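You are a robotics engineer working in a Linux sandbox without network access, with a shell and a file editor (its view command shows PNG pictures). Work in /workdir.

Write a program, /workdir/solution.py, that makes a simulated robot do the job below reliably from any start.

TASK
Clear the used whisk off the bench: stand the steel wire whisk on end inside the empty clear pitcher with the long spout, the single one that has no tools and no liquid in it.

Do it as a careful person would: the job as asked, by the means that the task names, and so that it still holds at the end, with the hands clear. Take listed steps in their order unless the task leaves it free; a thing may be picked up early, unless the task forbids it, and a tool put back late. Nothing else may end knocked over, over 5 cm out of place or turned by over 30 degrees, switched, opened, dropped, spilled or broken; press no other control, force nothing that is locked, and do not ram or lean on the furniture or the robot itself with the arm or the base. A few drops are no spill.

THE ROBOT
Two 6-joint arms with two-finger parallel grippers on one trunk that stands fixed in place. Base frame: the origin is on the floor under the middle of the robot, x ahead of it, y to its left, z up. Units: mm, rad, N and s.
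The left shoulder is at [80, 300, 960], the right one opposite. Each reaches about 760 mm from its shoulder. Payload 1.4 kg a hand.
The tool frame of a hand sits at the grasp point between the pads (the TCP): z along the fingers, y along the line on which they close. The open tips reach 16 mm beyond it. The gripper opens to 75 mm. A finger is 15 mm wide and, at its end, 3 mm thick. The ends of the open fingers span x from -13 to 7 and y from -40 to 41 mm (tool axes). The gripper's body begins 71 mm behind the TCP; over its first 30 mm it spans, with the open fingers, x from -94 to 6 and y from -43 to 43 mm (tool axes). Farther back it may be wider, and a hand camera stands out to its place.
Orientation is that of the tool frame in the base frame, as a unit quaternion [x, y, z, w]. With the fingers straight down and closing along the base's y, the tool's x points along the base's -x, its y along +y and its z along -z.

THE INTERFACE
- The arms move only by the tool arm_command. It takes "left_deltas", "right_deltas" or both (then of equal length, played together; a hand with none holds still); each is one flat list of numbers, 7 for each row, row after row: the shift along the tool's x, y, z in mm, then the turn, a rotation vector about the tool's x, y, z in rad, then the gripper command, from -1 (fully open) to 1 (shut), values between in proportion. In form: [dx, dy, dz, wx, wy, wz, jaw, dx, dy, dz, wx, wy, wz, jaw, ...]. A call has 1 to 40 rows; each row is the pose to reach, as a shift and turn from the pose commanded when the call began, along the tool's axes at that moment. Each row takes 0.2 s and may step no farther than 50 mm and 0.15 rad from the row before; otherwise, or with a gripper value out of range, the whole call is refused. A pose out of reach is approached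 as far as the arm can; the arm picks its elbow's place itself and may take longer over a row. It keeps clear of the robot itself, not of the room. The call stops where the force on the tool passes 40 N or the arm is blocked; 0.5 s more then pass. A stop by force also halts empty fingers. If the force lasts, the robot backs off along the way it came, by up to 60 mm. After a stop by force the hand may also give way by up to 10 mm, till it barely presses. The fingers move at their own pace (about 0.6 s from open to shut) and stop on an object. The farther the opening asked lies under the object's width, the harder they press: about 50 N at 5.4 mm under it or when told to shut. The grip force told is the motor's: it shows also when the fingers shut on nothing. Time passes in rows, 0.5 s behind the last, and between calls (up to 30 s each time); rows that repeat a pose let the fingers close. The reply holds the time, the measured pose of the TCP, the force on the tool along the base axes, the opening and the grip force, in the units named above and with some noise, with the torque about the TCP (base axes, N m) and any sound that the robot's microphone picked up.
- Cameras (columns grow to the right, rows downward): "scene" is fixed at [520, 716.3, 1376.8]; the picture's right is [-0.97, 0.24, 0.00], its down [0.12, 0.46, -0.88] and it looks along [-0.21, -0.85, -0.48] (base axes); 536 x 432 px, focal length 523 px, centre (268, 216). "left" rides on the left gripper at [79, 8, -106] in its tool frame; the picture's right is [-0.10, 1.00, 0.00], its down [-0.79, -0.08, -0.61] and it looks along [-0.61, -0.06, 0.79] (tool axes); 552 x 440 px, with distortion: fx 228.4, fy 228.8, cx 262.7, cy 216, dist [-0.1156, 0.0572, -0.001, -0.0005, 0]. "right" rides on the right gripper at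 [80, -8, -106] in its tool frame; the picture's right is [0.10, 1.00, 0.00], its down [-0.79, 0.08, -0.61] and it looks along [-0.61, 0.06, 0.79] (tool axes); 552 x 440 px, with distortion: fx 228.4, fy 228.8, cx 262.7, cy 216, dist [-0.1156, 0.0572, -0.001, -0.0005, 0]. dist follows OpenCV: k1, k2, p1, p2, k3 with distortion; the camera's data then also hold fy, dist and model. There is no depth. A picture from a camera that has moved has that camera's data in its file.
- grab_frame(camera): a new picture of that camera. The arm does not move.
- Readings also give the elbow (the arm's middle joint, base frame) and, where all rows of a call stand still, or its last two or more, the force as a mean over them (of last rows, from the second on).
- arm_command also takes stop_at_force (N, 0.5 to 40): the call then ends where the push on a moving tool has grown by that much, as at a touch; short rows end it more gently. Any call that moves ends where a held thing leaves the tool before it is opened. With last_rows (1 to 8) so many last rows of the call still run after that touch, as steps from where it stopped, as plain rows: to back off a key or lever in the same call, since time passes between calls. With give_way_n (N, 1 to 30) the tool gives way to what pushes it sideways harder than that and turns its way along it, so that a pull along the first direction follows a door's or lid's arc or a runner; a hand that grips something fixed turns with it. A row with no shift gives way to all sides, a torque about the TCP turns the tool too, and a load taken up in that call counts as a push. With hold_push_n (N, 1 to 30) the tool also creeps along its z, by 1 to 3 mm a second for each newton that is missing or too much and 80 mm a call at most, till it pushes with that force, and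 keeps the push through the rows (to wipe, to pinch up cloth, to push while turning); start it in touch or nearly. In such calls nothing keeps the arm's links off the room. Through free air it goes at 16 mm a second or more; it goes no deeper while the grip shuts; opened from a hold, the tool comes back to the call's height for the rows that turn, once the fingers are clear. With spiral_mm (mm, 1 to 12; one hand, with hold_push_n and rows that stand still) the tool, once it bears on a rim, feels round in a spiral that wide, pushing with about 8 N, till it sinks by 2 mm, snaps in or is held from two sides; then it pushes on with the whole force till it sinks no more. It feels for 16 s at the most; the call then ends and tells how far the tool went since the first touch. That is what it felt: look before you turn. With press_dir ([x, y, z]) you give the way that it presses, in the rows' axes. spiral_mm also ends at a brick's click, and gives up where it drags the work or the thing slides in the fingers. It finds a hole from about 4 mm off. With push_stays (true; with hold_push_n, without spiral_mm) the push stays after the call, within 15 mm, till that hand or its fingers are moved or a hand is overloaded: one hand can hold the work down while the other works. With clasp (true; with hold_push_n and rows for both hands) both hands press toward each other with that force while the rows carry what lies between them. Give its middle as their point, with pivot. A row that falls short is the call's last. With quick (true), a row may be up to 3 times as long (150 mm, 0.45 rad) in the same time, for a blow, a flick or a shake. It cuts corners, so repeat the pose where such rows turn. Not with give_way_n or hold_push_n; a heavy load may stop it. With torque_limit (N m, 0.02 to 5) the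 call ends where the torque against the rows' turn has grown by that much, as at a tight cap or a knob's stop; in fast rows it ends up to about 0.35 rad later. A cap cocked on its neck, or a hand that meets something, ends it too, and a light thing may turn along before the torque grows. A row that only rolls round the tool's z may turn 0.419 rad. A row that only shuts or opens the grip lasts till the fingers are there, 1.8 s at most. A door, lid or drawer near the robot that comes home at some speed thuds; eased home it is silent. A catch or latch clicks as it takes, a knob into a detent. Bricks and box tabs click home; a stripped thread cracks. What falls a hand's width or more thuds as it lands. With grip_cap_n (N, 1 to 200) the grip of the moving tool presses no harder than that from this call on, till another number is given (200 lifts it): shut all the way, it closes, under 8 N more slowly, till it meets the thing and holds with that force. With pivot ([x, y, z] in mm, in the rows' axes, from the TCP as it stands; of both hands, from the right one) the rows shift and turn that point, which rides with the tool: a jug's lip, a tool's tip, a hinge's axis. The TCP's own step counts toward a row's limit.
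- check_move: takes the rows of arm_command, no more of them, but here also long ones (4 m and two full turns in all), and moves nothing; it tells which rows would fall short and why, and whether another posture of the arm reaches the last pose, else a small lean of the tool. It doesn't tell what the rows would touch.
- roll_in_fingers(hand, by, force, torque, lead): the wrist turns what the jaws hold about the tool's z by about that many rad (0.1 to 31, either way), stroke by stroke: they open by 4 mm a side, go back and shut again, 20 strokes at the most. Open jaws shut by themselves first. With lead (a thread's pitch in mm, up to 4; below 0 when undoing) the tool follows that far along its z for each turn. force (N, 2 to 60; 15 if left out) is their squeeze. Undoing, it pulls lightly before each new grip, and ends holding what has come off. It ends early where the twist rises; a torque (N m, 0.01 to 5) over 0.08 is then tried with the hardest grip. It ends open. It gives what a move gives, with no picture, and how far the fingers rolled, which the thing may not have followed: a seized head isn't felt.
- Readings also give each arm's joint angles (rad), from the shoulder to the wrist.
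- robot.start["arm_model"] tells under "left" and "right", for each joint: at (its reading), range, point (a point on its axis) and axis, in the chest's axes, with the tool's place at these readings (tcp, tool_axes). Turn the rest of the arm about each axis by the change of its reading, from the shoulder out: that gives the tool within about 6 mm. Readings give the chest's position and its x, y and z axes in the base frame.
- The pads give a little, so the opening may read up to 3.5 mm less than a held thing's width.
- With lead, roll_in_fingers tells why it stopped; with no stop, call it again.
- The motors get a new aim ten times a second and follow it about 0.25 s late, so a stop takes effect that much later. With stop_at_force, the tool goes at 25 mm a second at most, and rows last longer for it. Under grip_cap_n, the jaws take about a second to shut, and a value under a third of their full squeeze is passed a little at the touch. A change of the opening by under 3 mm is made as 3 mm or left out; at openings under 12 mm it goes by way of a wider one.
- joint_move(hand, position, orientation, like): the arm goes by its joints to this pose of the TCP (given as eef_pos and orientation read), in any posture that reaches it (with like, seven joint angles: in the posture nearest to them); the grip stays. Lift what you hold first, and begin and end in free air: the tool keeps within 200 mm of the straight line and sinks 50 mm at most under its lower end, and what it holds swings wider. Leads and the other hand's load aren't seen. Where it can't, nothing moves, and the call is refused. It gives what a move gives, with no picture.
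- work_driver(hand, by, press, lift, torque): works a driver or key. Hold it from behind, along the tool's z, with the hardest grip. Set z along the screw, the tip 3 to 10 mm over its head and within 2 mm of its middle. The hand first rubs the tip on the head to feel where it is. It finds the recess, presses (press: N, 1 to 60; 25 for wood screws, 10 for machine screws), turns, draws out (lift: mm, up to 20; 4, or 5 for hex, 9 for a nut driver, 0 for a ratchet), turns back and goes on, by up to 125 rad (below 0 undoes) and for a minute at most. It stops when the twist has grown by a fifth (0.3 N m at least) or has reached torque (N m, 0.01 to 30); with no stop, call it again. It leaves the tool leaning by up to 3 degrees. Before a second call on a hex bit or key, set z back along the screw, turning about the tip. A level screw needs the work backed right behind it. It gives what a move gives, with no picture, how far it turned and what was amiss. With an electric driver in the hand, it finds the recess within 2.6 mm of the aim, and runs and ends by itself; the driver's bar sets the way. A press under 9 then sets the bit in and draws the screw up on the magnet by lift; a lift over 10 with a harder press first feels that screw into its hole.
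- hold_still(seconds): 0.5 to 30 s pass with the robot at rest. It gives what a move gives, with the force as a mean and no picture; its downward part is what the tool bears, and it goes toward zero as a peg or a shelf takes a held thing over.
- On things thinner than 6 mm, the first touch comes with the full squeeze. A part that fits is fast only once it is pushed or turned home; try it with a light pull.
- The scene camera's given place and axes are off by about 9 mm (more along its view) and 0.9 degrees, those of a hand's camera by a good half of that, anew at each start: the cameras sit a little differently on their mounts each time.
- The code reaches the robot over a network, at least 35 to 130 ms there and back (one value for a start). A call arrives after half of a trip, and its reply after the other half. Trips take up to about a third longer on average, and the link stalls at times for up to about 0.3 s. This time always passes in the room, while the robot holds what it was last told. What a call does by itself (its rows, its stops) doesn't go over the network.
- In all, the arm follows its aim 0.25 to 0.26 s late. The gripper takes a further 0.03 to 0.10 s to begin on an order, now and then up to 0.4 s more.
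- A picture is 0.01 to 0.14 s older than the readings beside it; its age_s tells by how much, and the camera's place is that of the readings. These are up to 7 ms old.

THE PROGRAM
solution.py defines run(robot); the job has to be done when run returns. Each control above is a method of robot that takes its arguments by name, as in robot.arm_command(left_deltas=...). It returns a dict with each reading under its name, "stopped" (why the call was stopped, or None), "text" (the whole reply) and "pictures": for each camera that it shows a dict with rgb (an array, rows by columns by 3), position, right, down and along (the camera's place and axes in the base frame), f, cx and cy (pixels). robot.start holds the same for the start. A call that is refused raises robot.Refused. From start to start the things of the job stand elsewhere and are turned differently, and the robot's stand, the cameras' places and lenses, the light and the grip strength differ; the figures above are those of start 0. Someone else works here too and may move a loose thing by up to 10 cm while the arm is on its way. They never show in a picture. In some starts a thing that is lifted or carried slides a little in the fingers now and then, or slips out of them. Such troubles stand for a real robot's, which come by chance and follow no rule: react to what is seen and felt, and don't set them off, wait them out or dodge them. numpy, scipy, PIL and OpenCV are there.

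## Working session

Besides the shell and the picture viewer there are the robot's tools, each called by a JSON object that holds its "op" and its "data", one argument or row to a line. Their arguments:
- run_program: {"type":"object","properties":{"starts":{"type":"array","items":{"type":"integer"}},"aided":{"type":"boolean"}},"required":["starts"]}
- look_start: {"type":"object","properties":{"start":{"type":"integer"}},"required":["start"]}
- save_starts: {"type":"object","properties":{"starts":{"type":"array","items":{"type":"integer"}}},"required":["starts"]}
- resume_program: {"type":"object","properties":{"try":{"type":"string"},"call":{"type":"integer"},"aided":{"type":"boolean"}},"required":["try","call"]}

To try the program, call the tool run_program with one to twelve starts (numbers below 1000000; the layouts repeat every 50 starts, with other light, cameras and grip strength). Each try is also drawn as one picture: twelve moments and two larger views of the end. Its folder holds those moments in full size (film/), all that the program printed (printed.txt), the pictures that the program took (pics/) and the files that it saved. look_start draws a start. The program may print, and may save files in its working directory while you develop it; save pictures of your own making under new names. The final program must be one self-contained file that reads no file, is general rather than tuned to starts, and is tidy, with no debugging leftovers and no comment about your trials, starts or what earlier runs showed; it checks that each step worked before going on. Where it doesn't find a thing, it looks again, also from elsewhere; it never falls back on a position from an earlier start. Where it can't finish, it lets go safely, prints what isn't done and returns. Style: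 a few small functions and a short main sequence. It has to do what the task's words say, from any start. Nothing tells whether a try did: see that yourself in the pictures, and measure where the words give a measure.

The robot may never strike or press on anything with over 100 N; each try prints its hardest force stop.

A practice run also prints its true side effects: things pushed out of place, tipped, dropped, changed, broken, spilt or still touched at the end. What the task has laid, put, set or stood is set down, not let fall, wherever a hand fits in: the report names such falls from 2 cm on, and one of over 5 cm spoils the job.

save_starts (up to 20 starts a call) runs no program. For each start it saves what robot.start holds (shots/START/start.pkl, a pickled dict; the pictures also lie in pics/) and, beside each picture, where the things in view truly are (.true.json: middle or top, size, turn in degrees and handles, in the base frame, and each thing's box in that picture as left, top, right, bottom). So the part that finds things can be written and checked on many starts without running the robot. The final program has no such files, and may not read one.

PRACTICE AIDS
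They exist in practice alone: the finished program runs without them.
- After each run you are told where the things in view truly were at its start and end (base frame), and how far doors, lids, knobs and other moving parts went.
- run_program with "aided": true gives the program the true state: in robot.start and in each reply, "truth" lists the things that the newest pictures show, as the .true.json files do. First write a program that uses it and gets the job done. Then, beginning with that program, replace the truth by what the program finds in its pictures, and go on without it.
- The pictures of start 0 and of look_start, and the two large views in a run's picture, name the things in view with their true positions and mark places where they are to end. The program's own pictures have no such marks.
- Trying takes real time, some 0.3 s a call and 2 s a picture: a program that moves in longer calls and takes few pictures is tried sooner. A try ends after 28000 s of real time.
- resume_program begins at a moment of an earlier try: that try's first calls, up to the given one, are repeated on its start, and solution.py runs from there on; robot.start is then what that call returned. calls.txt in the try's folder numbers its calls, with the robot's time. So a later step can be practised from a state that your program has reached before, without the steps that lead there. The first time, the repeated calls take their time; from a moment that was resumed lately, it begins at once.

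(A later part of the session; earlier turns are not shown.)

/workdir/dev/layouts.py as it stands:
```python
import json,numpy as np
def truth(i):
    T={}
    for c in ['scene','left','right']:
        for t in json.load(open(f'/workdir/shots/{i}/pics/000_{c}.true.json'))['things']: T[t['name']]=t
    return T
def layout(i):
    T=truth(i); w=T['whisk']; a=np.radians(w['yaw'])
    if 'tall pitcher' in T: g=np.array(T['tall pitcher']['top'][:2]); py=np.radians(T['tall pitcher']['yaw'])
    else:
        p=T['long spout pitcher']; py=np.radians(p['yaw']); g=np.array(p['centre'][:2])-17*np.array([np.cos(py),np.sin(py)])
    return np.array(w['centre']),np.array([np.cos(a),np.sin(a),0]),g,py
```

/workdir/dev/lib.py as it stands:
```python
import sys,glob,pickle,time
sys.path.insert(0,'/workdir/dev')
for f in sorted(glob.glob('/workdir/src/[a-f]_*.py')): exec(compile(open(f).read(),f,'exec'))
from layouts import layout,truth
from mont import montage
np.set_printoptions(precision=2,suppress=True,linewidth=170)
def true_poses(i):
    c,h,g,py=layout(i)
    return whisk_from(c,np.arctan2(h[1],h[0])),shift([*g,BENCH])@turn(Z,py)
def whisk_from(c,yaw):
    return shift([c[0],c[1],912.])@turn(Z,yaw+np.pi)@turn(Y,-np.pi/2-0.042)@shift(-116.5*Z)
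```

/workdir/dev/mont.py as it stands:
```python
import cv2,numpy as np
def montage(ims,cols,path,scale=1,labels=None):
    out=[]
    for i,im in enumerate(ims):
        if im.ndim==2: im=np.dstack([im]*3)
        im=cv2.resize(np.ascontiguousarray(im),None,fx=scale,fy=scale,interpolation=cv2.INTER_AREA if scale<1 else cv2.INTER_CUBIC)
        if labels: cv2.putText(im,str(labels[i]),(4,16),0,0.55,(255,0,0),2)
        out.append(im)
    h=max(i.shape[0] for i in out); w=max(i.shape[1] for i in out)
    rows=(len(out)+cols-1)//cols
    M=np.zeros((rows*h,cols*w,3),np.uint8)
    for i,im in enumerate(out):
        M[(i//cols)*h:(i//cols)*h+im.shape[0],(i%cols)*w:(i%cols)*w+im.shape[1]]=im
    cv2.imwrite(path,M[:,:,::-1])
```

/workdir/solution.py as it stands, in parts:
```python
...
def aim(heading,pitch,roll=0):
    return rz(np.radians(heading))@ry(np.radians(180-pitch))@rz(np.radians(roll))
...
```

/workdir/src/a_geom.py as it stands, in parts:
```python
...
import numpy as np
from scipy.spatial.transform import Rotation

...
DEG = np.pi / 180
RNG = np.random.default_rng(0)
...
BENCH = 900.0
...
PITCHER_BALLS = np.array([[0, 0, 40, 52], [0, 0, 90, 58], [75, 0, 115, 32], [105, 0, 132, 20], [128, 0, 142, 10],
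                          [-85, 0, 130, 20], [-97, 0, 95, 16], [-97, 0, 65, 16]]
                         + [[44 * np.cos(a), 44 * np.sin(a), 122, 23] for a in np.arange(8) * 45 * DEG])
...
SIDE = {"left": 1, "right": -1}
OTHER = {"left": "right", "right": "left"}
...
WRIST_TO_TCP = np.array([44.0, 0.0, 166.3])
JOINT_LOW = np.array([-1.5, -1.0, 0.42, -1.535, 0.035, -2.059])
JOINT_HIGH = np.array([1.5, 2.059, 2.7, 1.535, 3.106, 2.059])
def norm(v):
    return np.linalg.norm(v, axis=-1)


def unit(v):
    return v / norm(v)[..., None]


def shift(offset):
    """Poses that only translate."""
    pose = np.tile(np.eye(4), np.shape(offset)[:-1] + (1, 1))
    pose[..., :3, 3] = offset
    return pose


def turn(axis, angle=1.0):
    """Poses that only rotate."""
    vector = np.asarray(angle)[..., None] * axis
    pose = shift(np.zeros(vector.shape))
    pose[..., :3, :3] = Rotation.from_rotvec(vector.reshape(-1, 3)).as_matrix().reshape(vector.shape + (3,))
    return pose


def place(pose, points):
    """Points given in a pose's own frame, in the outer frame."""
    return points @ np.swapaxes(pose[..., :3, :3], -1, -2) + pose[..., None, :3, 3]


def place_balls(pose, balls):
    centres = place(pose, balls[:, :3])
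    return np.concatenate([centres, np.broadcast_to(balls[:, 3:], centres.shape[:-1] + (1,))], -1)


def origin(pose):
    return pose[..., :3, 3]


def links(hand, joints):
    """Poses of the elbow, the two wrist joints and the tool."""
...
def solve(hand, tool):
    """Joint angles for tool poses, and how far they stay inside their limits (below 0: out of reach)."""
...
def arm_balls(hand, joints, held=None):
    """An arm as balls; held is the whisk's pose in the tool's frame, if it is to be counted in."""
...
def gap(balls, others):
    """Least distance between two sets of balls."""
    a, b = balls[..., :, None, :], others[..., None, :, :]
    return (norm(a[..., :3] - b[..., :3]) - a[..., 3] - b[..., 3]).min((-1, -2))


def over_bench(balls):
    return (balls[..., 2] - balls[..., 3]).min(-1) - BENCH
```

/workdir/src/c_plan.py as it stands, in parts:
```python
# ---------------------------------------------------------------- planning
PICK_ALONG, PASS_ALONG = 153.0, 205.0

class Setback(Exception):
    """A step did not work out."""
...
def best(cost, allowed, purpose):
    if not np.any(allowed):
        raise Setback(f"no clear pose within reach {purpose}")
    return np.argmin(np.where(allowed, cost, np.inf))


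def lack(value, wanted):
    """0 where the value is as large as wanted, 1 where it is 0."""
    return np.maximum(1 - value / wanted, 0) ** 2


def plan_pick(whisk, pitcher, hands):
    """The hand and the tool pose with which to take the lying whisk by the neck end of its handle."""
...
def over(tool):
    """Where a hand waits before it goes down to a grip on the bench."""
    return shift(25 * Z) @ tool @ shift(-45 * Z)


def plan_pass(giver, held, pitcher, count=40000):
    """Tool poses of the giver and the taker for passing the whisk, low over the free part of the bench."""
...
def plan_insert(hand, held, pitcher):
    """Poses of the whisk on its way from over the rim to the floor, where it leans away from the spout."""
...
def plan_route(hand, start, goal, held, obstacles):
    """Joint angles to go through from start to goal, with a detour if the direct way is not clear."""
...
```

```bash
cd /workdir; sed -i 's/JOINT_LOW = np.array(\[-1.5, -1.0, 0.42,/JOINT_LOW = np.array([-1.5, -1.0, 0.5,/; ' src/a_geom.py; sed -i 's/PICK_ALONG, PASS_ALONG = 153.0, 205.0/PICK_ALONG, PASS_ALONG = 158.0, 205.0/' src/c_plan.py
cat > src/b_cam.py <<'E'


# ---------------------------------------------------------------- cameras
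def camera_pose(picture):
    pose = shift(np.asarray(picture["position"], float))
    pose[:3, :3] = np.transpose([picture["right"], picture["down"], picture["along"]])
    return pose


def pixels(picture, seen):
    """Where points given in the camera's frame lie in its picture."""
    depth = np.maximum(seen[..., 2], 1e-3)
    x, y = np.clip(seen[..., 0] / depth, -3, 3), np.clip(seen[..., 1] / depth, -3, 3)
    k1, k2, p1, p2 = (float(k) for k in picture.get("dist", np.zeros(4))[:4])
    r2 = x * x + y * y
    gain = 1 + r2 * (k1 + k2 * r2)
    return np.stack([picture["cx"] + picture["f"] * (x * gain + 2 * p1 * x * y + p2 * (r2 + 2 * x * x)),
                     picture["cy"] + picture.get("fy", picture["f"]) * (y * gain + 2 * p2 * x * y + p1 * (r2 + 2 * y * y))],
                    -1)
E
cat > src/e_arm.py <<'E'


# ---------------------------------------------------------------- moving
class Arm:
    """One arm: its readings, the pose it was last told and the whisk's pose in its hand."""

    def __init__(self, robot, hand):
        self.robot, self.hand = robot, hand
        self.read(robot.start)
        self.aim, self.opening, self.held = self.pose, 75.0, None
        self.picture = robot.start["pictures"][hand]
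        self.mount = np.linalg.inv(self.pose) @ camera_pose(self.picture)

    def read(self, reply):
        self.pose = shift(np.array(reply[self.hand + "_eef_pos"], float))
        self.pose[:3, :3] = Rotation.from_quat(reply[self.hand + "_orientation"]).as_matrix()
        self.joints = np.delete(reply[self.hand + "_joint angles"], 2)
        self.width = reply[self.hand + "_width"]
        self.force = np.array(reply[self.hand + "_contact_force"])
        self.reply = reply

    def balls(self):
        return arm_balls(self.hand, self.joints, self.held)

    def play(self, poses, openings):
        """Send rows; a stop on the way is a setback."""
        for first in range(0, len(poses), 40):
            rows, widths = np.linalg.inv(self.aim) @ poses[first:first + 40], openings[first:first + 40]
            table = np.c_[origin(rows), Rotation.from_matrix(rows[:, :3, :3]).as_rotvec(), 1 - 2 * widths / 75]
            reply = self.robot.arm_command(**{self.hand + "_deltas": table.ravel().tolist()})
            self.read(reply)
            self.aim, self.opening = self.aim @ rows[-1], widths[-1]
            TRACE(self)
            if reply["stopped"]:
                self.aim = self.pose
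                raise Setback(f"the {self.hand} arm stopped: {reply['stopped']}")

    def follow(self, poses, step=40.0):
        """Go through closely spaced poses, at most a step in each row."""
        poses = np.concatenate([self.aim[None], poses])
        angles = Rotation.from_matrix((np.linalg.inv(poses[:-1]) @ poses[1:])[:, :3, :3]).magnitude()
        way = np.r_[0, np.cumsum(np.maximum(norm(np.diff(origin(poses), axis=0)) / step, angles / 0.13) + 1e-9)]
        marks = np.linspace(0, way[-1], int(np.ceil(way[-1])) + 1)[1:]
        rows = shift(np.stack([np.interp(marks, way, column) for column in origin(poses).T], -1))
        rows[:, :3, :3] = Slerp(way, Rotation.from_matrix(poses[:, :3, :3]))(marks).as_matrix()
        self.play(rows, np.full(len(rows), self.opening))

    def go(self, pose, step=25.0):
        """Straight to a pose."""
        self.follow(pose[None], step)

    def settle(self, pose):
        """Make up for the distance at which the soft joints have come to rest."""
        for _ in range(2):
            miss = origin(pose) - origin(self.pose)
            if norm(miss) > 3:
                self.go(shift(miss) @ self.aim)

    def travel(self, pose, obstacles):
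        """To a pose by the joints, round the obstacles."""
        route = plan_route(self.hand, solve(self.hand, self.aim)[0], solve(self.hand, pose)[0], self.held, obstacles)
        self.follow(links(self.hand, route[1:])[-1])

    def set_jaw(self, *openings):
        widths = np.array(openings + openings[-1:] * 2, float)
        self.play(np.tile(self.aim, (len(widths), 1, 1)), widths)

    def touch_down(self, way, limit):
        """Creep along a direction till the tool no longer follows; tell whether it met something."""
        for _ in range(int(limit / 6)):
            before = origin(self.pose)
            self.go(shift(6 * way) @ self.aim)
            if (origin(self.pose) - before) @ way < 2.2 and (origin(self.aim) - origin(self.pose)) @ way > 9:
                return True
        return False

    def grips_handle(self):
        return 8 < self.width < 19
E
sed -i 's/^from scipy.spatial.transform import Rotation$/from scipy.spatial.transform import Rotation, Slerp/' src/a_geom.py
cat >> src/c_plan.py <<'E'


def plan_view(arm, points, obstacles, cost_of_eye, count=6000):
    """A tool pose from which the hand's camera sees all the points beside its own fingers."""
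    joints = RNG.uniform([-1.0, -0.6, 0.56, -0.6, 0.6, -2.0], [1.3, 1.0, 2.0, 1.48, 2.55, 2.0], (count * 5, 6))
    tool = links(arm.hand, joints)[-1]
    camera = tool @ arm.mount
    u, v = np.moveaxis(pixels(arm.picture, place(np.linalg.inv(camera), points)), -1, 0)
    rows, columns = arm.picture["rgb"].shape[:2]
    inside = np.minimum.reduce([u, columns - u, v, rows - v, np.maximum(185 - v, np.abs(u - columns / 2) - 190)]).min(-1)
    keep = inside > 15
    balls = arm_balls(arm.hand, joints[keep])
    room = np.minimum(gap(balls, obstacles), over_bench(balls) - 100)
    cost = (cost_of_eye(origin(camera[keep])) + 3 * lack(inside[keep], 45) + 3 * lack(room, 80)
            + 0.15 * norm(joints[keep] - arm.joints))
    return tool[keep][best(cost, room > 35, "to look from")]
E
cat > dev/aided.py <<'E'
import pickle
np.set_printoptions(precision=2,suppress=True,linewidth=170)
LOG=[]
def tr(r,name): return next((t for t in r.get('truth',[]) if t['name']==name),None)
def TRACE(a):
    w=tr(a.reply,'whisk')
    print('%.1f'%a.reply['clock'],a.hand[0],origin(a.pose).round(),'err',(origin(a.pose)-origin(a.aim)).round(1),'F',a.force,'w',a.width,a.reply['stopped'] or '',w and (w['centre'],w['yaw'],w['foot_top_z']),
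      w and a.held is not None and (place(np.linalg.inv(a.pose@a.held),np.array([w['centre']]))[0]-116.5*Z).round(1))
def look(robot,arms,cam,tag):
    r=robot.grab_frame(camera=cam)
    LOG.append(dict(cam=cam,tag=tag,pic=r['pictures'][cam],truth=r.get('truth'),pose={h:a.pose for h,a in arms.items()},joints={h:a.joints for h,a in arms.items()},held={h:a.held for h,a in arms.items()},width={h:a.width for h,a in arms.items()}))
    return r
def true_whisk(r):
    w=tr(r,'whisk');c=w['centre']
    return shift([c[0],c[1],912.])@turn(Z,w['yaw']*DEG+np.pi)@turn(Y,-np.pi/2-0.042)@shift(-116.5*Z)
def true_pitcher(r):
    g=tr(r,'tall pitcher')
    if g: return shift([*g['top'][:2],BENCH])@turn(Z,g['yaw']*DEG)
    g=tr(r,'long spout pitcher')
    return g and shift([*g['centre'][:2],BENCH])@turn(Z,g['yaw']*DEG)@shift(-17*X)
def facing(p,heading,pitch): return shift(np.array(p,float))@turn(Z,heading*DEG)@turn(Y,(180-pitch)*DEG)
def run(robot):
    try: main(robot)
    except Setback as e: print('SETBACK',e)
    finally: pickle.dump(LOG,open('log.pkl','wb'))
def main(robot):
    arms={h:Arm(robot,h) for h in SIDE}; L,R=arms['left'],arms['right']
    for a in arms.values():
        if origin(a.pose)[2]<1000: a.go(shift([-20,0,1010-origin(a.pose)[2]])@a.aim)
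        s=SIDE[a.hand]
        a.follow(links(a.hand,np.linspace(solve(a.hand,a.aim)[0],solve(a.hand,facing([290,250*s,1140],-15*s,32))[0],10))[-1])
    look(robot,arms,'scene','survey');r=look(robot,arms,'left','survey');W=true_whisk(r);r=look(robot,arms,'right','survey');P=true_pitcher(r)
    obst=lambda a:np.concatenate([place_balls(P,PITCHER_BALLS),arms[OTHER[a.hand]].balls()])
    pts=place(P,np.array([[x,y,z] for x in(-65,65) for y in (-65,65) for z in (0,148)]))
    R.travel(plan_view(R,pts,obst(R),lambda e:norm(e-origin(P))/150-4*unit(e-origin(P))[:,2]),obst(R));look(robot,arms,'right','pitcher')
    R.travel(facing([290,-300,1140],5,32),obst(R))
    h,T=plan_pick(W,P,['left','right']);a=arms[h];b=arms[OTHER[h]]
    print('PICK',h,np.degrees(np.arcsin(-(np.linalg.inv(W)@T)[2,2])),np.degrees(np.arcsin(T[2,1])))
    a.opening=60.;a.travel(over(T),obst(a));r=look(robot,arms,h,'pregrasp')
    W2=true_whisk(r)
    if norm(origin(W2)-origin(W))>3:
        print('MOVED',origin(W2)-origin(W));W=W2;h,T=plan_pick(W,P,[h]);a.travel(over(T),obst(a))
    lift=22*abs(T[2,1])
    a.go(shift((14+lift)*Z)@T);a.settle(shift((14+lift)*Z)@T)
    print('touch',a.touch_down(-Z,40))
    n=4;a.play(shift(-np.linspace(0.4,1,n+2)[:,None]*lift*Z)@a.aim,np.array([48,36,24,12,0,0.]))
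    a.set_jaw(0)
    a.held=np.linalg.inv(T)@W
    a.go(over(T));look(robot,arms,h,'lifted')
    while True:
        print('PASS')
        give,take=plan_pass(a.hand,a.held,P)
        a.travel(give,obst(a));a.settle(give)
        take=a.pose@np.linalg.inv(give)@take
        b.opening=70.;b.travel(take@shift(-70*Z),np.concatenate([place_balls(P,PITCHER_BALLS),a.balls()]))
        look(robot,arms,b.hand,'pretake')
        b.go(take);b.settle(take);look(robot,arms,'scene','take')
        b.set_jaw(30,0,0);b.held=np.linalg.inv(b.pose)@a.pose@a.held
        G=np.linalg.inv(b.held);print('in hand',origin(G))
        b.held=np.linalg.inv(take)@(a.pose@a.held)
        a.held=None;a.set_jaw(40,60);a.go(a.aim@shift(-70*Z))
        a,b=b,a
        try: hover,end=plan_insert(a.hand,a.held,P);break
        except Setback: pass
    b.travel(facing([290,250*SIDE[b.hand],1140],-15*SIDE[b.hand],32),obst(b))
    r=look(robot,arms,b.hand,'away');P2=true_pitcher(r)
    if P2 is not None and norm(origin(P2)-origin(P))>3: print('PMOVED',origin(P2)-origin(P));P=P2;hover,end=plan_insert(a.hand,a.held,P)
    pts=np.concatenate([place(P,np.array([[x,y,z] for x in(-65,65) for y in (-65,65) for z in (0,148)])),place(hover,np.array([[0,0,160.]]))])
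    inv=np.linalg.inv(a.held)
    a.travel(hover@inv,obst(a));a.settle(hover@inv)
    eyes=[]
    for k in range(2):
        f=lambda e:norm(e-origin(P))/150-3*unit(e-origin(P))[:,2]+sum(4*lack(norm(unit(e-origin(P))[:,:2]-unit(o-origin(P))[:2]),0.9) for o in eyes)
        b.travel(plan_view(b,pts,obst(b),f),obst(b));r=look(robot,arms,b.hand,'hover');eyes.append(r['pictures'][b.hand]['position'])
    look(robot,arms,'scene','hover')
    print('INSERT')
    a.go(shift(22*Z)@end@inv);a.settle(shift(22*Z)@end@inv)
    print('touch',a.touch_down(-Z,60))
    look(robot,arms,b.hand,'down')
    a.go(shift(6*Z)@a.aim);a.held=None;a.set_jaw(14,17,20,24,30,40,55);look(robot,arms,b.hand,'open')
    a.go(shift(20*Z)@a.aim@shift(-70*Z));a.set_jaw(*[55]*10)
    r=look(robot,arms,b.hand,'end');look(robot,arms,'scene','end')
    print(tr(r,'whisk'),tr(r,'tall pitcher'))
E
cat src/[a-f]_*.py dev/aided.py > solution.py
```

```text
(no output)
```

{"op": "run_program", "data": {
  "starts": [0,1,24],
  "aided": true
}}

```text
start 0: the program ran to its end; ended at 71 s after 55 calls; force stops 0; side effects: none; picture: runs/006_start0/film.png
truly, at the start (base frame, mm): whisk middle [501.0, 196.0, 912.0], turned -75.0 degrees; tall pitcher top [493.0, -110.0, 904.0], turned 100.0 degrees; colour cup middle [650.0, -510.0, 939.0], turned -90.0 degrees; long spout pitcher middle [490.0, -93.0, 974.0], turned 100.0 degrees
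truly, at the end (base frame, mm): whisk middle [500.0, -155.0, 1013.0], turned -85.0 degrees; tall pitcher top [493.0, -110.0, 904.0], turned 100.0 degrees; long spout pitcher middle [490.0, -93.0, 974.0], turned 100.0 degrees; jar lid middle [775.0, -149.0, 1009.0], turned -90.0 degrees; gold mica jar middle [775.0, -149.0, 995.0], turned -90.0 degrees; jar lid middle [777.0, -217.0, 973.0], turned -125.0 degrees; jar lid middle [764.0, -85.0, 983.0], turned -90.0 degrees; jar lid middle [776.0, -148.0, 973.0], turned 80.0 degrees; bottle cap middle [791.0, -319.0, 1093.0], turned -60.0 degrees; green oxide jar middle [777.0, -217.0, 938.0], turned -125.0 degrees; umber oxide jar middle [776.0, -148.0, 938.0], turned 80.0 degrees; sugar jar middle [764.0, -85.0, 943.0], turned -90.0 degrees; water bottle middle [791.0, -319.0, 998.0], turned -60.0 degrees; jar lid middle [831.0, -163.0, 993.0], turned -88.0 degrees; jar lid middle [825.0, -251.0, 963.0], turned -162.0 degrees; bronze mica jar middle [831.0, -163.0, 948.0], turned -88.0 degrees
truly, parts that move: scoop release wire turns from 0 (shut) to 2 (open) degrees: -0 at the start, -0 to -0 on the way, -0 at the end
.0, 1188.0], -145.0, [1070.0, 1307.0]) [ 3.4 12.6  7.3]
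45.5 r [ 459. -125. 1286.] err [-0.8  0.7 -4.7] F [-1.7 -0.3 -4.6] w 12.5  ([456.0, -118.0, 1206.0], -146.0, [1087.0, 1325.0]) [ 4.2 12.2  8. ]
46.3 r [ 461. -123. 1281.] err [-2.5  0.8 -3.5] F [-2.  -0.8 -0.6] w 12.5  ([458.0, -118.0, 1201.0], -145.0, [1082.0, 1319.0]) [ 3.  12.5  8.2]
51.2 l [ 312.   -6. 1199.] err [ 0.3  3.  -1.6] F [-0.7  3.5 -3.8] w 59.5  ([458.0, -118.0, 1201.0], -145.0, [1082.0, 1319.0]) False
53.0 l [ 384.   20. 1149.] err [ 0.3  0.2 -1.2] F [ 2.5 -2.7  3.7] w 59.5  ([458.0, -118.0, 1200.0], -145.0, [1082.0, 1319.0]) False
INSERT
55.5 r [ 519. -164. 1124.] err [-2.  -0.4  1.1] F [0.5 0.2 1.6] w 12.5  ([496.0, -147.0, 1048.0], -69.0, [930.0, 1166.0]) [ 3.1 11.7  7.3]
56.3 r [ 520. -165. 1117.] err [-1.5 -0.6  0.5] F [0.9 0.6 1.2] w 12.5  ([496.0, -147.0, 1041.0], -68.0, [923.0, 1159.0]) [ 3.1 11.8  6.8]
57.1 r [ 520. -164. 1110.] err [-1.2 -0.3 -1.1] F [4.1 0.3 3.3] w 12.5  ([497.0, -147.0, 1034.0], -68.0, [916.0, 1152.0]) [ 2.9 11.2  7.5]
58.0 r [ 521. -165. 1102.] err [-0.5 -0.8 -2.3] F [3.8 1.1 4.6] w 12.5  ([497.0, -147.0, 1027.0], -67.0, [909.0, 1145.0]) [ 3.4 11.4  7.4]
58.8 r [ 521. -165. 1096.] err [-0.6 -0.6 -3.1] F [3.2 0.6 1.9] w 12.5  ([497.0, -147.0, 1020.0], -67.0, [902.0, 1138.0]) [ 3.1 11.3  7.3]
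59.6 r [ 522. -164. 1093.] err [ 1.3 -0.1 -0.1] F [4.5 1.2 2.6] w 12.5  ([499.0, -146.0, 1017.0], -69.0, [899.0, 1135.0]) [ 3.4 12.1  7.4]
60.5 r [ 524. -163. 1092.] err [2.7 1.  5.6] F [2.3 0.1 5.3] w 12.5  ([502.0, -145.0, 1017.0], -72.0, [899.0, 1134.0]) [ 2.8 11.7  8. ]
61.3 r [ 526. -162. 1092.] err [ 4.6  2.1 11.5] F [4.  0.6 3.9] w 12.5  ([505.0, -143.0, 1016.0], -76.0, [899.0, 1134.0]) [ 2.9 11.9  7.3]
touch True
62.2 r [ 526. -162. 1093.] err [4.4 2.4 5.8] F [-0.1 -0.3 -3.9] w 12.5  ([505.0, -143.0, 1016.0], -76.0, [899.0, 1134.0]) [ 2.5 11.7  7.1]
65.8 r [ 521. -164. 1085.] err [ 0.2  0.1 -1.6] F [-1.4  0.8 -0.5] w 54.6  ([504.0, -154.0, 1013.0], -80.0, [898.0, 1129.0]) False
67.4 r [ 467. -194. 1130.] err [ 1.6  0.7 -5.4] F [ 1.9  1.8 -1.4] w 54.6  ([500.0, -155.0, 1013.0], -85.0, [898.0, 1129.0]) False
70.4 r [ 467. -194. 1130.] err [ 1.7  0.6 -5.2] F [ 1.7  1.3 -1.8] w 54.6  ([500.0, -155.0, 1013.0], -85.0, [898.0, 1129.0]) False
{'name': 'whisk', 'centre': [500.0, -155.0, 1013.0], 'size': [233.0, 32.0, 32.0], 'yaw': -85.0, 'tilt': 69, 'foot_top_z': [898.0, 1129.0]} {'name': 'tall pitcher', 'top': [493.0, -110.0, 904.0], 'size': [58.0, 58.0], 'yaw': 100.0}

start 1: the program ran to its end; ended at 81 s after 61 calls; force stops 0; side effects: none; picture: runs/006_start1/film.png
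truly, at the start (base frame, mm): whisk middle [603.0, 113.0, 912.0], turned -169.0 degrees; long spout pitcher middle [633.0, -291.0, 974.0], turned 16.0 degrees; batter jug middle [615.0, 670.0, 980.0], turned -70.0 degrees
truly, at the end (base frame, mm): whisk middle [577.0, -303.0, 1012.0], turned -169.0 degrees; tall pitcher top [617.0, -296.0, 904.0], turned 16.0 degrees; long spout pitcher middle [633.0, -291.0, 974.0], turned 16.0 degrees
, [1078.0, 1313.0]) [-9.   1.8  1.3]
59.2 l [ 549.  -65. 1187.] err [-1.9  2.5  2.2] F [-11.7   4.9  -5.7] w 60.2  ([591.0, -292.0, 1196.0], -177.0, [1078.0, 1313.0]) False
61.7 l [ 375. -179. 1127.] err [ 1.4 -2.5 -9.8] F [ 2.5 -5.1  0.7] w 60.2  ([591.0, -292.0, 1196.0], -177.0, [1078.0, 1313.0]) False
INSERT
64.1 r [ 564. -309. 1116.] err [ 2.5  4.1 -7.7] F [4.1 0.5 1.7] w 12.8  ([578.0, -296.0, 1032.0], -167.0, [916.0, 1147.0]) [-6.3  4.1  1.7]
64.9 r [ 560. -313. 1122.] err [ 1.7  3.4 -9.9] F [5.3 0.9 0.1] w 12.8  ([576.0, -301.0, 1037.0], -167.0, [922.0, 1153.0]) [-5.6  3.9  1.1]
65.8 r [ 560. -314. 1117.] err [ 1.1  3.2 -8. ] F [ 4.3 -0.3  1.3] w 12.8  ([575.0, -301.0, 1033.0], -167.0, [918.0, 1149.0]) [-5.8  4.   1.2]
66.6 r [ 559. -315. 1112.] err [-0.1  2.2 -7.8] F [4.4 0.  1.3] w 12.8  ([573.0, -302.0, 1027.0], -167.0, [912.0, 1143.0]) [-6.1  3.8  1.2]
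67.5 r [ 558. -314. 1109.] err [-0.3  2.4 -4.2] F [2.7 0.3 0.8] w 12.8  ([574.0, -302.0, 1025.0], -167.0, [910.0, 1140.0]) [-5.5  4.1  1.3]
68.3 r [ 558. -314. 1105.] err [-0.9  2.3 -2.2] F [ 1.4 -0.6  1.1] w 12.8  ([573.0, -302.0, 1021.0], -167.0, [906.0, 1136.0]) [-6.1  3.6  1.4]
69.2 r [ 558. -315. 1102.] err [-1.2  2.1  0.7] F [0.3 1.6 1.3] w 12.8  ([574.0, -302.0, 1018.0], -168.0, [903.0, 1134.0]) [-5.7  4.2  1.3]
70.1 r [ 557. -315. 1097.] err [-1.8  2.1  1.5] F [0.5 1.3 2.8] w 12.8  ([574.0, -302.0, 1014.0], -168.0, [899.0, 1129.0]) [-5.6  4.7  2.3]
70.9 r [ 557. -315. 1096.] err [-1.8  2.1  6.4] F [ 0.2 -0.3  2.7] w 12.8  ([575.0, -302.0, 1013.0], -168.0, [898.0, 1128.0]) [-5.6  4.6  2.2]
71.8 r [ 559. -315. 1095.] err [-0.2  1.9 11.3] F [-0.4  0.8  2.4] w 12.8  ([578.0, -303.0, 1012.0], -169.0, [898.0, 1127.0]) [-4.9  4.2  2. ]
touch True
72.8 r [ 558. -315. 1095.] err [-0.3  1.8  5.5] F [-1.3  2.1 -1.1] w 12.8  ([578.0, -303.0, 1012.0], -169.0, [898.0, 1127.0]) [-5.   4.3  1.8]
76.1 r [ 558. -315. 1095.] err [-0.3  1.7  5.4] F [ 0.3 -0.4  0. ] w 55.0  ([577.0, -303.0, 1012.0], -169.0, [898.0, 1126.0]) False
77.5 r [ 492. -319. 1119.] err [ 2.8 -0.2  3.8] F [3.8 0.7 1.4] w 55.0  ([577.0, -303.0, 1012.0], -169.0, [898.0, 1126.0]) False
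80.5 r [ 492. -319. 1119.] err [ 2.7 -0.3  3.6] F [2.  1.1 1.7] w 55.0  ([577.0, -303.0, 1012.0], -169.0, [898.0, 1126.0]) False
{'name': 'whisk', 'centre': [577.0, -303.0, 1012.0], 'size': [233.0, 32.0, 32.0], 'yaw': -169.0, 'tilt': 85, 'foot_top_z': [898.0, 1126.0]} {'name': 'tall pitcher', 'top': [617.0, -296.0, 904.0], 'size': [58.0, 58.0], 'yaw': 16.0}

start 24: the program ran to its end; ended at 31 s after 22 calls; force stops 0; side effects: whisk is still touched; picture: runs/006_start24/film.png
truly, at the start (base frame, mm): whisk middle [674.0, 203.0, 912.0], turned 76.0 degrees; tall pitcher top [635.0, -209.0, 904.0], turned 141.0 degrees; long spout pitcher middle [622.0, -198.0, 974.0], turned 141.0 degrees
truly, at the end (base frame, mm): whisk middle [572.0, 79.0, 1013.0], turned 115.0 degrees; tall pitcher top [635.0, -209.0, 904.0], turned 141.0 degrees; long spout pitcher middle [622.0, -198.0, 974.0], turned 141.0 degrees; black spatula middle [909.0, -3.0, 905.0], turned 11.0 degrees
1.8 l [ 380.  300. 1004.] err [ 0.5  0.2 -5.6] F [-1.6  0.2 -2.3] w 75.0  ([674.0, 203.0, 912.0], 76.0, [887.0, 937.0]) False
3.4 l [ 288.  252. 1141.] err [-2.4  1.5  0.9] F [ 0.6 -0.8  0.4] w 75.0  ([674.0, 203.0, 912.0], 76.0, [887.0, 937.0]) False
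5.2 r [ 376. -297. 1004.] err [-0.7 -0.1 -6.3] F [-2.6 -0.1 -3.5] w 75.0  ([674.0, 203.0, 912.0], 76.0, [887.0, 937.0]) False
7.0 r [ 290. -252. 1139.] err [-0.5 -2.1 -0.8] F [ 1.1 -0.4  4. ] w 75.0  ([674.0, 203.0, 912.0], 76.0, [887.0, 937.0]) False
11.5 r [ 462. -253. 1232.] err [-2.9 -0.  -2.4] F [-4.6  0.4 -5.5] w 75.0  ([674.0, 203.0, 912.0], 76.0, [887.0, 937.0]) False
15.6 r [ 292. -299. 1142.] err [1.7 1.1 1.8] F [1.2 0.5 1.1] w 75.0  ([674.0, 203.0, 912.0], 76.0, [887.0, 937.0]) False
PICK left -1.3929377459174017e-14 32.46781622147021
19.3 l [657. 251. 983.] err [-0.5 -0.9  4.2] F [-12.7   1.1  -4.5] w 60.1  ([674.0, 203.0, 912.0], 76.0, [887.0, 937.0]) False
20.4 l [679. 245. 945.] err [-1.5  0.6  2.7] F [-6.2  1.  -0.5] w 60.1  ([674.0, 203.0, 912.0], 76.0, [887.0, 937.0]) False
21.3 l [682. 244. 945.] err [0.3 0.6 5.8] F [-8.1  1.1  0.5] w 60.1  ([674.0, 203.0, 912.0], 76.0, [887.0, 937.0]) False
22.2 l [683. 244. 941.] err [2.7 0.2 5. ] F [ 9.4 -0.9  4.1] w 59.8  ([674.0, 203.0, 912.0], 76.0, [887.0, 937.0]) False
23.1 l [683. 244. 941.] err [ 2.9  0.3 10.5] F [10.7 -1.6  5.9] w 60.1  ([674.0, 203.0, 912.0], 76.0, [887.0, 937.0]) False
touch True
25.0 l [686. 244. 930.] err [ 6.2  0.3 12. ] F [ 7.3 -0.4  4.6] w 13.4  ([681.0, 202.0, 912.0], 75.0, [887.0, 937.0]) False
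26.3 l [686. 244. 930.] err [ 6.3  0.3 12. ] F [8.  0.6 4.3] w 13.4  ([681.0, 202.0, 912.0], 75.0, [887.0, 937.0]) False
27.5 l [656. 251. 965.] err [ -1.8  -0.8 -14.3] F [ 0.3  0.8 -3.4] w 13.4  ([649.0, 206.0, 945.0], 75.0, [920.0, 970.0]) [-15.5   1.1  -3. ]
PASS
30.5 l [ 534.  106. 1038.] err [-0.7  0.7 -6.4] F [ 4.  -3.5 -0.3] w 13.4  ([571.0, 79.0, 1009.0], 115.0, [949.0, 1068.0]) [-19.8   4.7  -5.9]
31.3 l [ 534.  106. 1042.] err [-0.4  1.4 -8.8] F [-1.7  3.3 -2.5] w 13.4  ([572.0, 79.0, 1013.0], 115.0, [954.0, 1072.0]) [-20.    4.7  -5.8]
SETBACK no clear pose within reach on the way
```

```bash
cd /workdir; cut -c1-170 runs/006_start0/printed.txt | sed -n 7,42p
```

```text
15.2 l [512. 158. 939.] err [1.  0.7 6.4] F [ 1.5 -0.3  1.8] w 60.1  ([501.0, 196.0, 912.0], -75.0, [887.0, 937.0]) False
16.0 l [511. 158. 932.] err [1.  1.4 5.9] F [ 2.3 -0.6  2.4] w 60.1  ([501.0, 196.0, 912.0], -75.0, [887.0, 937.0]) False
16.8 l [510. 157. 927.] err [0.7 0.5 6.2] F [1.8 0.5 1.4] w 60.1  ([501.0, 196.0, 912.0], -75.0, [887.0, 937.0]) False
17.7 l [511. 157. 920.] err [1.  0.5 5.8] F [ 6.7 -1.   2.4] w 60.1  ([501.0, 196.0, 912.0], -75.0, [887.0, 937.0]) False
18.5 l [510. 157. 918.] err [0.8 0.5 9.7] F [ 3.9 -1.3  5.5] w 60.1  ([501.0, 196.0, 912.0], -75.0, [887.0, 937.0]) False
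touch True
20.9 l [511. 156. 915.] err [ 1.4 -0.4  8.8] F [0.6 0.1 3.2] w 13.5  ([498.0, 194.0, 912.0], -74.0, [887.0, 937.0]) False
22.2 l [511. 156. 915.] err [ 1.4 -0.4  8.8] F [ 1.  -1.2  2.8] w 13.5  ([498.0, 194.0, 912.0], -74.0, [887.0, 937.0]) False
23.6 l [502. 170. 976.] err [-1.9  1.2 -9.4] F [-3.   0.4 -4.3] w 13.5  ([486.0, 205.0, 972.0], -73.0, [944.0, 1000.0]) [0.6 6.5 1.1]
PASS
27.3 l [ 505.   99. 1101.] err [ 2.7 -0.9 -5. ] F [ 7.6 -0.6  0.8] w 13.5  ([493.0, 108.0, 1069.0], -87.0, [955.0, 1183.0]) [ 6.2 11.6  6.1]
28.1 l [ 502.  100. 1106.] err [ 2.8 -0.9 -4.3] F [ 1.3 -0.7 -1.1] w 13.5  ([491.0, 109.0, 1075.0], -88.0, [961.0, 1189.0]) [ 6.4 11.2  6.5]
30.9 r [ 450.   35. 1164.] err [-3.9 -2.7 -2.4] F [-5.1 -4.8 -3.7] w 69.9  ([491.0, 109.0, 1075.0], -88.0, [961.0, 1189.0]) False
32.3 r [ 504.   75. 1150.] err [-4.8 -2.7  1. ] F [-6.5 -4.3 -4. ] w 69.9  ([491.0, 110.0, 1075.0], -87.0, [961.0, 1189.0]) False
33.1 r [ 510.   79. 1149.] err [-3.5 -1.1  1.6] F [-6.8 -6.6 -4.5] w 69.9  ([491.0, 110.0, 1075.0], -87.0, [961.0, 1189.0]) False
35.2 r [ 509.   81. 1151.] err [-4.9  1.1  2.9] F [-3.3 -2.3 -0.3] w 12.5  ([491.0, 110.0, 1075.0], -86.0, [961.0, 1189.0]) False
in hand [  4.63  -3.79 204.08]
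37.0 l [ 502.  100. 1108.] err [ 2.3 -0.3 -2.6] F [ 4.2 -0.9  1.3] w 59.5  ([491.0, 110.0, 1075.0], -86.0, [961.0, 1189.0]) False
38.3 l [ 477.  166. 1114.] err [ 2.6 -0.2  0.2] F [ 5.1 -0.7  0.8] w 59.5  ([491.0, 110.0, 1075.0], -86.0, [961.0, 1189.0]) False
41.6 l [ 291.  249. 1138.] err [ 1.1 -1.  -2.3] F [-1.4  0.7 -4.5] w 59.5  ([491.0, 110.0, 1075.0], -86.0, [961.0, 1189.0]) False
44.7 r [ 466. -121. 1269.] err [  3.3   2.1 -10.9] F [1.8 1.5 0.2] w 12.5  ([462.0, -116.0, 1188.0], -145.0, [1070.0, 1307.0]) [ 3.4 12.6  7.3]
45.5 r [ 459. -125. 1286.] err [-0.8  0.7 -4.7] F [-1.7 -0.3 -4.6] w 12.5  ([456.0, -118.0, 1206.0], -146.0, [1087.0, 1325.0]) [ 4.2 12.2  8. ]
46.3 r [ 461. -123. 1281.] err [-2.5  0.8 -3.5] F [-2.  -0.8 -0.6] w 12.5  ([458.0, -118.0, 1201.0], -145.0, [1082.0, 1319.0]) [ 3.  12.5  8.2]
51.2 l [ 312.   -6. 1199.] err [ 0.3  3.  -1.6] F [-0.7  3.5 -3.8] w 59.5  ([458.0, -118.0, 1201.0], -145.0, [1082.0, 1319.0]) False
53.0 l [ 384.   20. 1149.] err [ 0.3  0.2 -1.2] F [ 2.5 -2.7  3.7] w 59.5  ([458.0, -118.0, 1200.0], -145.0, [1082.0, 1319.0]) False
INSERT
55.5 r [ 519. -164. 1124.] err [-2.  -0.4  1.1] F [0.5 0.2 1.6] w 12.5  ([496.0, -147.0, 1048.0], -69.0, [930.0, 1166.0]) [ 3.1 11.7  7.3]
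56.3 r [ 520. -165. 1117.] err [-1.5 -0.6  0.5] F [0.9 0.6 1.2] w 12.5  ([496.0, -147.0, 1041.0], -68.0, [923.0, 1159.0]) [ 3.1 11.8  6.8]
57.1 r [ 520. -164. 1110.] err [-1.2 -0.3 -1.1] F [4.1 0.3 3.3] w 12.5  ([497.0, -147.0, 1034.0], -68.0, [916.0, 1152.0]) [ 2.9 11.2  7.5]
58.0 r [ 521. -165. 1102.] err [-0.5 -0.8 -2.3] F [3.8 1.1 4.6] w 12.5  ([497.0, -147.0, 1027.0], -67.0, [909.0, 1145.0]) [ 3.4 11.4  7.4]
58.8 r [ 521. -165. 1096.] err [-0.6 -0.6 -3.1] F [3.2 0.6 1.9] w 12.5  ([497.0, -147.0, 1020.0], -67.0, [902.0, 1138.0]) [ 3.1 11.3  7.3]
59.6 r [ 522. -164. 1093.] err [ 1.3 -0.1 -0.1] F [4.5 1.2 2.6] w 12.5  ([499.0, -146.0, 1017.0], -69.0, [899.0, 1135.0]) [ 3.4 12.1  7.4]
60.5 r [ 524. -163. 1092.] err [2.7 1.  5.6] F [2.3 0.1 5.3] w 12.5  ([502.0, -145.0, 1017.0], -72.0, [899.0, 1134.0]) [ 2.8 11.7  8. ]
61.3 r [ 526. -162. 1092.] err [ 4.6  2.1 11.5] F [4.  0.6 3.9] w 12.5  ([505.0, -143.0, 1016.0], -76.0, [899.0, 1134.0]) [ 2.9 11.9  7.3]
touch True
62.2 r [ 526. -162. 1093.] err [4.4 2.4 5.8] F [-0.1 -0.3 -3.9] w 12.5  ([505.0, -143.0, 1016.0], -76.0, [899.0, 1134.0]) [ 2.5 11.7  7.1]
```

View /workdir/runs/006_start0/film.png

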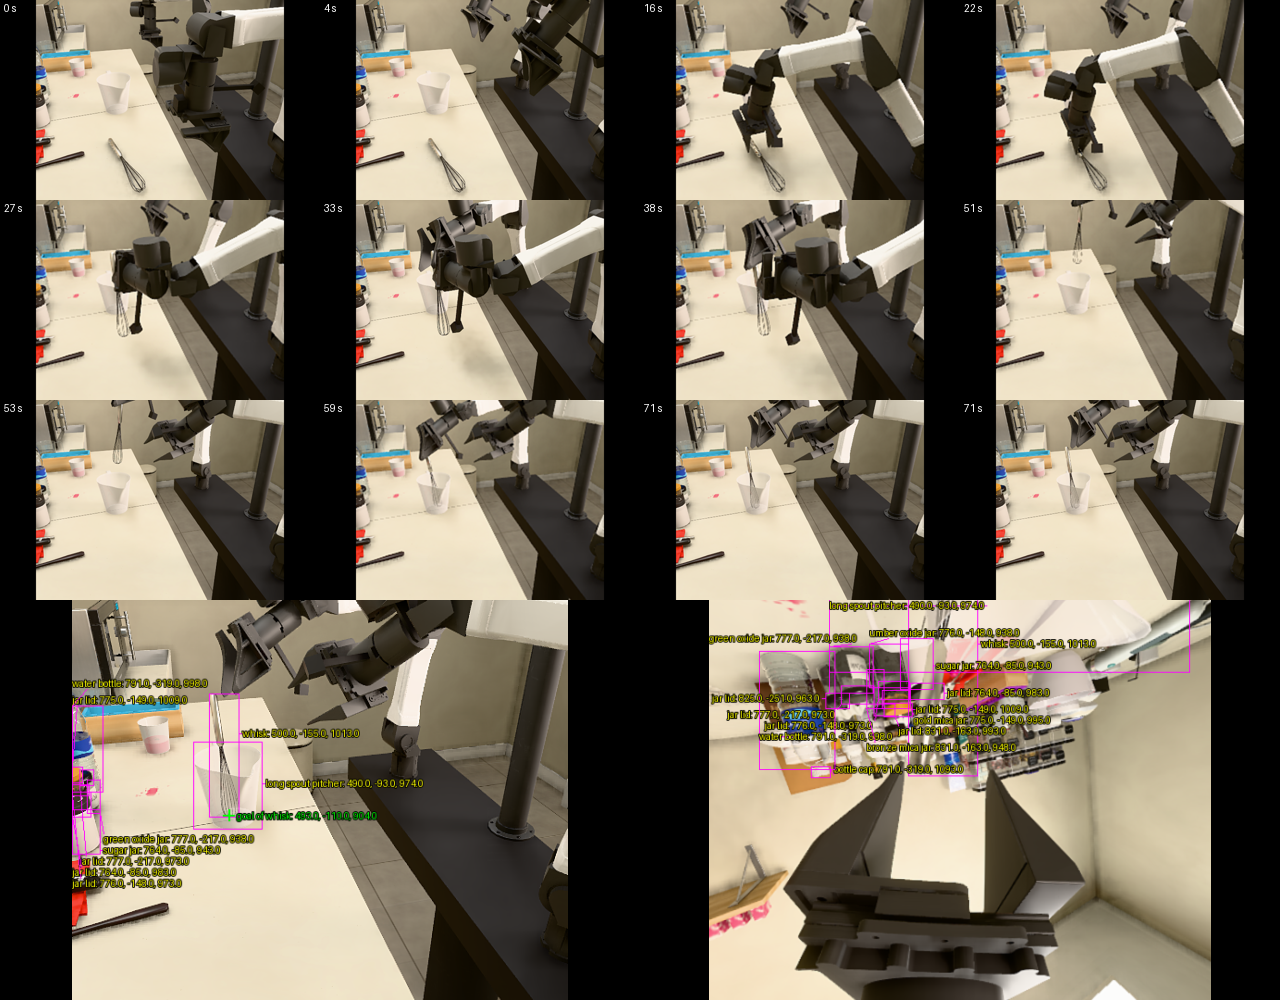

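```bash
cd /workdir; cat > dev/t_route.py <<'E'
exec(open('/workdir/dev/lib.py').read())
def facing(p,heading,pitch): return shift(np.array(p,float))@turn(Z,heading*DEG)@turn(Y,(180-pitch)*DEG)
def rt(name,h,q0,T,held,obs):
    q1=solve(h,T)[0]
    try:
        r=plan_route(h,q0,q1,held,obs)
        b=arm_balls(h,r,held); room=np.minimum(gap(b,obs),over_bench(b))
        return q1,' %s %d/%d/%d'%(name,room[0],room.min(),room[-1])
    except Setback:
        b=arm_balls(h,np.array([q0,q1]),held); room=np.minimum(gap(b,obs),over_bench(b))
        return q1,' %s FAIL %s'%(name,room)
for i in range(50):
    W,P=true_poses(i); t0=time.time(); PB=place_balls(P,PITCHER_BALLS)
    home={h:facing([290,300*s,1140],-5*s,32) for h,s in SIDE.items()}
    q={h:solve(h,home[h])[0] for h in SIDE}
    ob=lambda h,held=None:np.concatenate([PB,arm_balls(OTHER[h],q[OTHER[h]],held)])
    h,T=plan_pick(W,P,['left','right']); held=np.linalg.inv(T)@W;o=OTHER[h];out='%2d'%i
    q[h],s=rt('pick',h,q[h],over(T),None,ob(h));out+=s
    give,take=plan_pass(h,held,P)
    q[h],s=rt('give',h,q[h],give,held,ob(h));out+=s
    q[o],s=rt('take',o,q[o],take@shift(-70*Z),None,ob(o,held));out+=s
    q[o]=solve(o,take)[0];q[h]=solve(h,give@shift(-70*Z))[0];held=np.linalg.inv(take)@give@held
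    q[h],s=rt('away',h,q[h],home[h],None,ob(h,held));out+=s
    ho,en=plan_insert(o,held,P)
    q[o],s=rt('hover',o,q[o],ho@np.linalg.inv(held),held,ob(o));out+=s
    print(out,'%.1fs'%(time.time()-t0))
E
python3 dev/t_route.py
```

```text
 0 pick 224/66/66 give 63/52/67 take 209/39/39 away 51/51/224 hover 66/29/29 1.8s
 1 pick 224/65/65 give 60/52/61 take 224/42/42 away 25/25/224 hover 61/29/29 1.6s
 2 pick 224/70/70 give 65/65/179 take 199/39/39 away 38/38/134 hover 106/29/29 1.5s
 3 pick 224/64/64 give 61/61/92 take 224/39/39 away 47/47/217 hover 82/29/29 1.4s
 4 pick 224/63/63 give 58/58/71 take 224/31/31 away 41/41/159 hover 71/29/29 1.7s
 5 pick 224/67/67 give 65/57/93 take 181/33/33 away 39/39/224 hover 60/29/29 1.6sTraceback (most recent call last):
  File "/workdir/dev/t_route.py", line 19, in <module>
    give,take=plan_pass(h,held,P)
              ~~~~~~~~~^^^^^^^^^^
  File "/workdir/src/c_plan.py", line 79, in plan_pass
    index = best(cost, (room > 30) & (apart > 8), "to pass the whisk")
  File "/workdir/src/c_plan.py", line 26, in best
    raise Setback(f"no clear pose within reach {purpose}")
Setback: no clear pose within reach to pass the whisk
```

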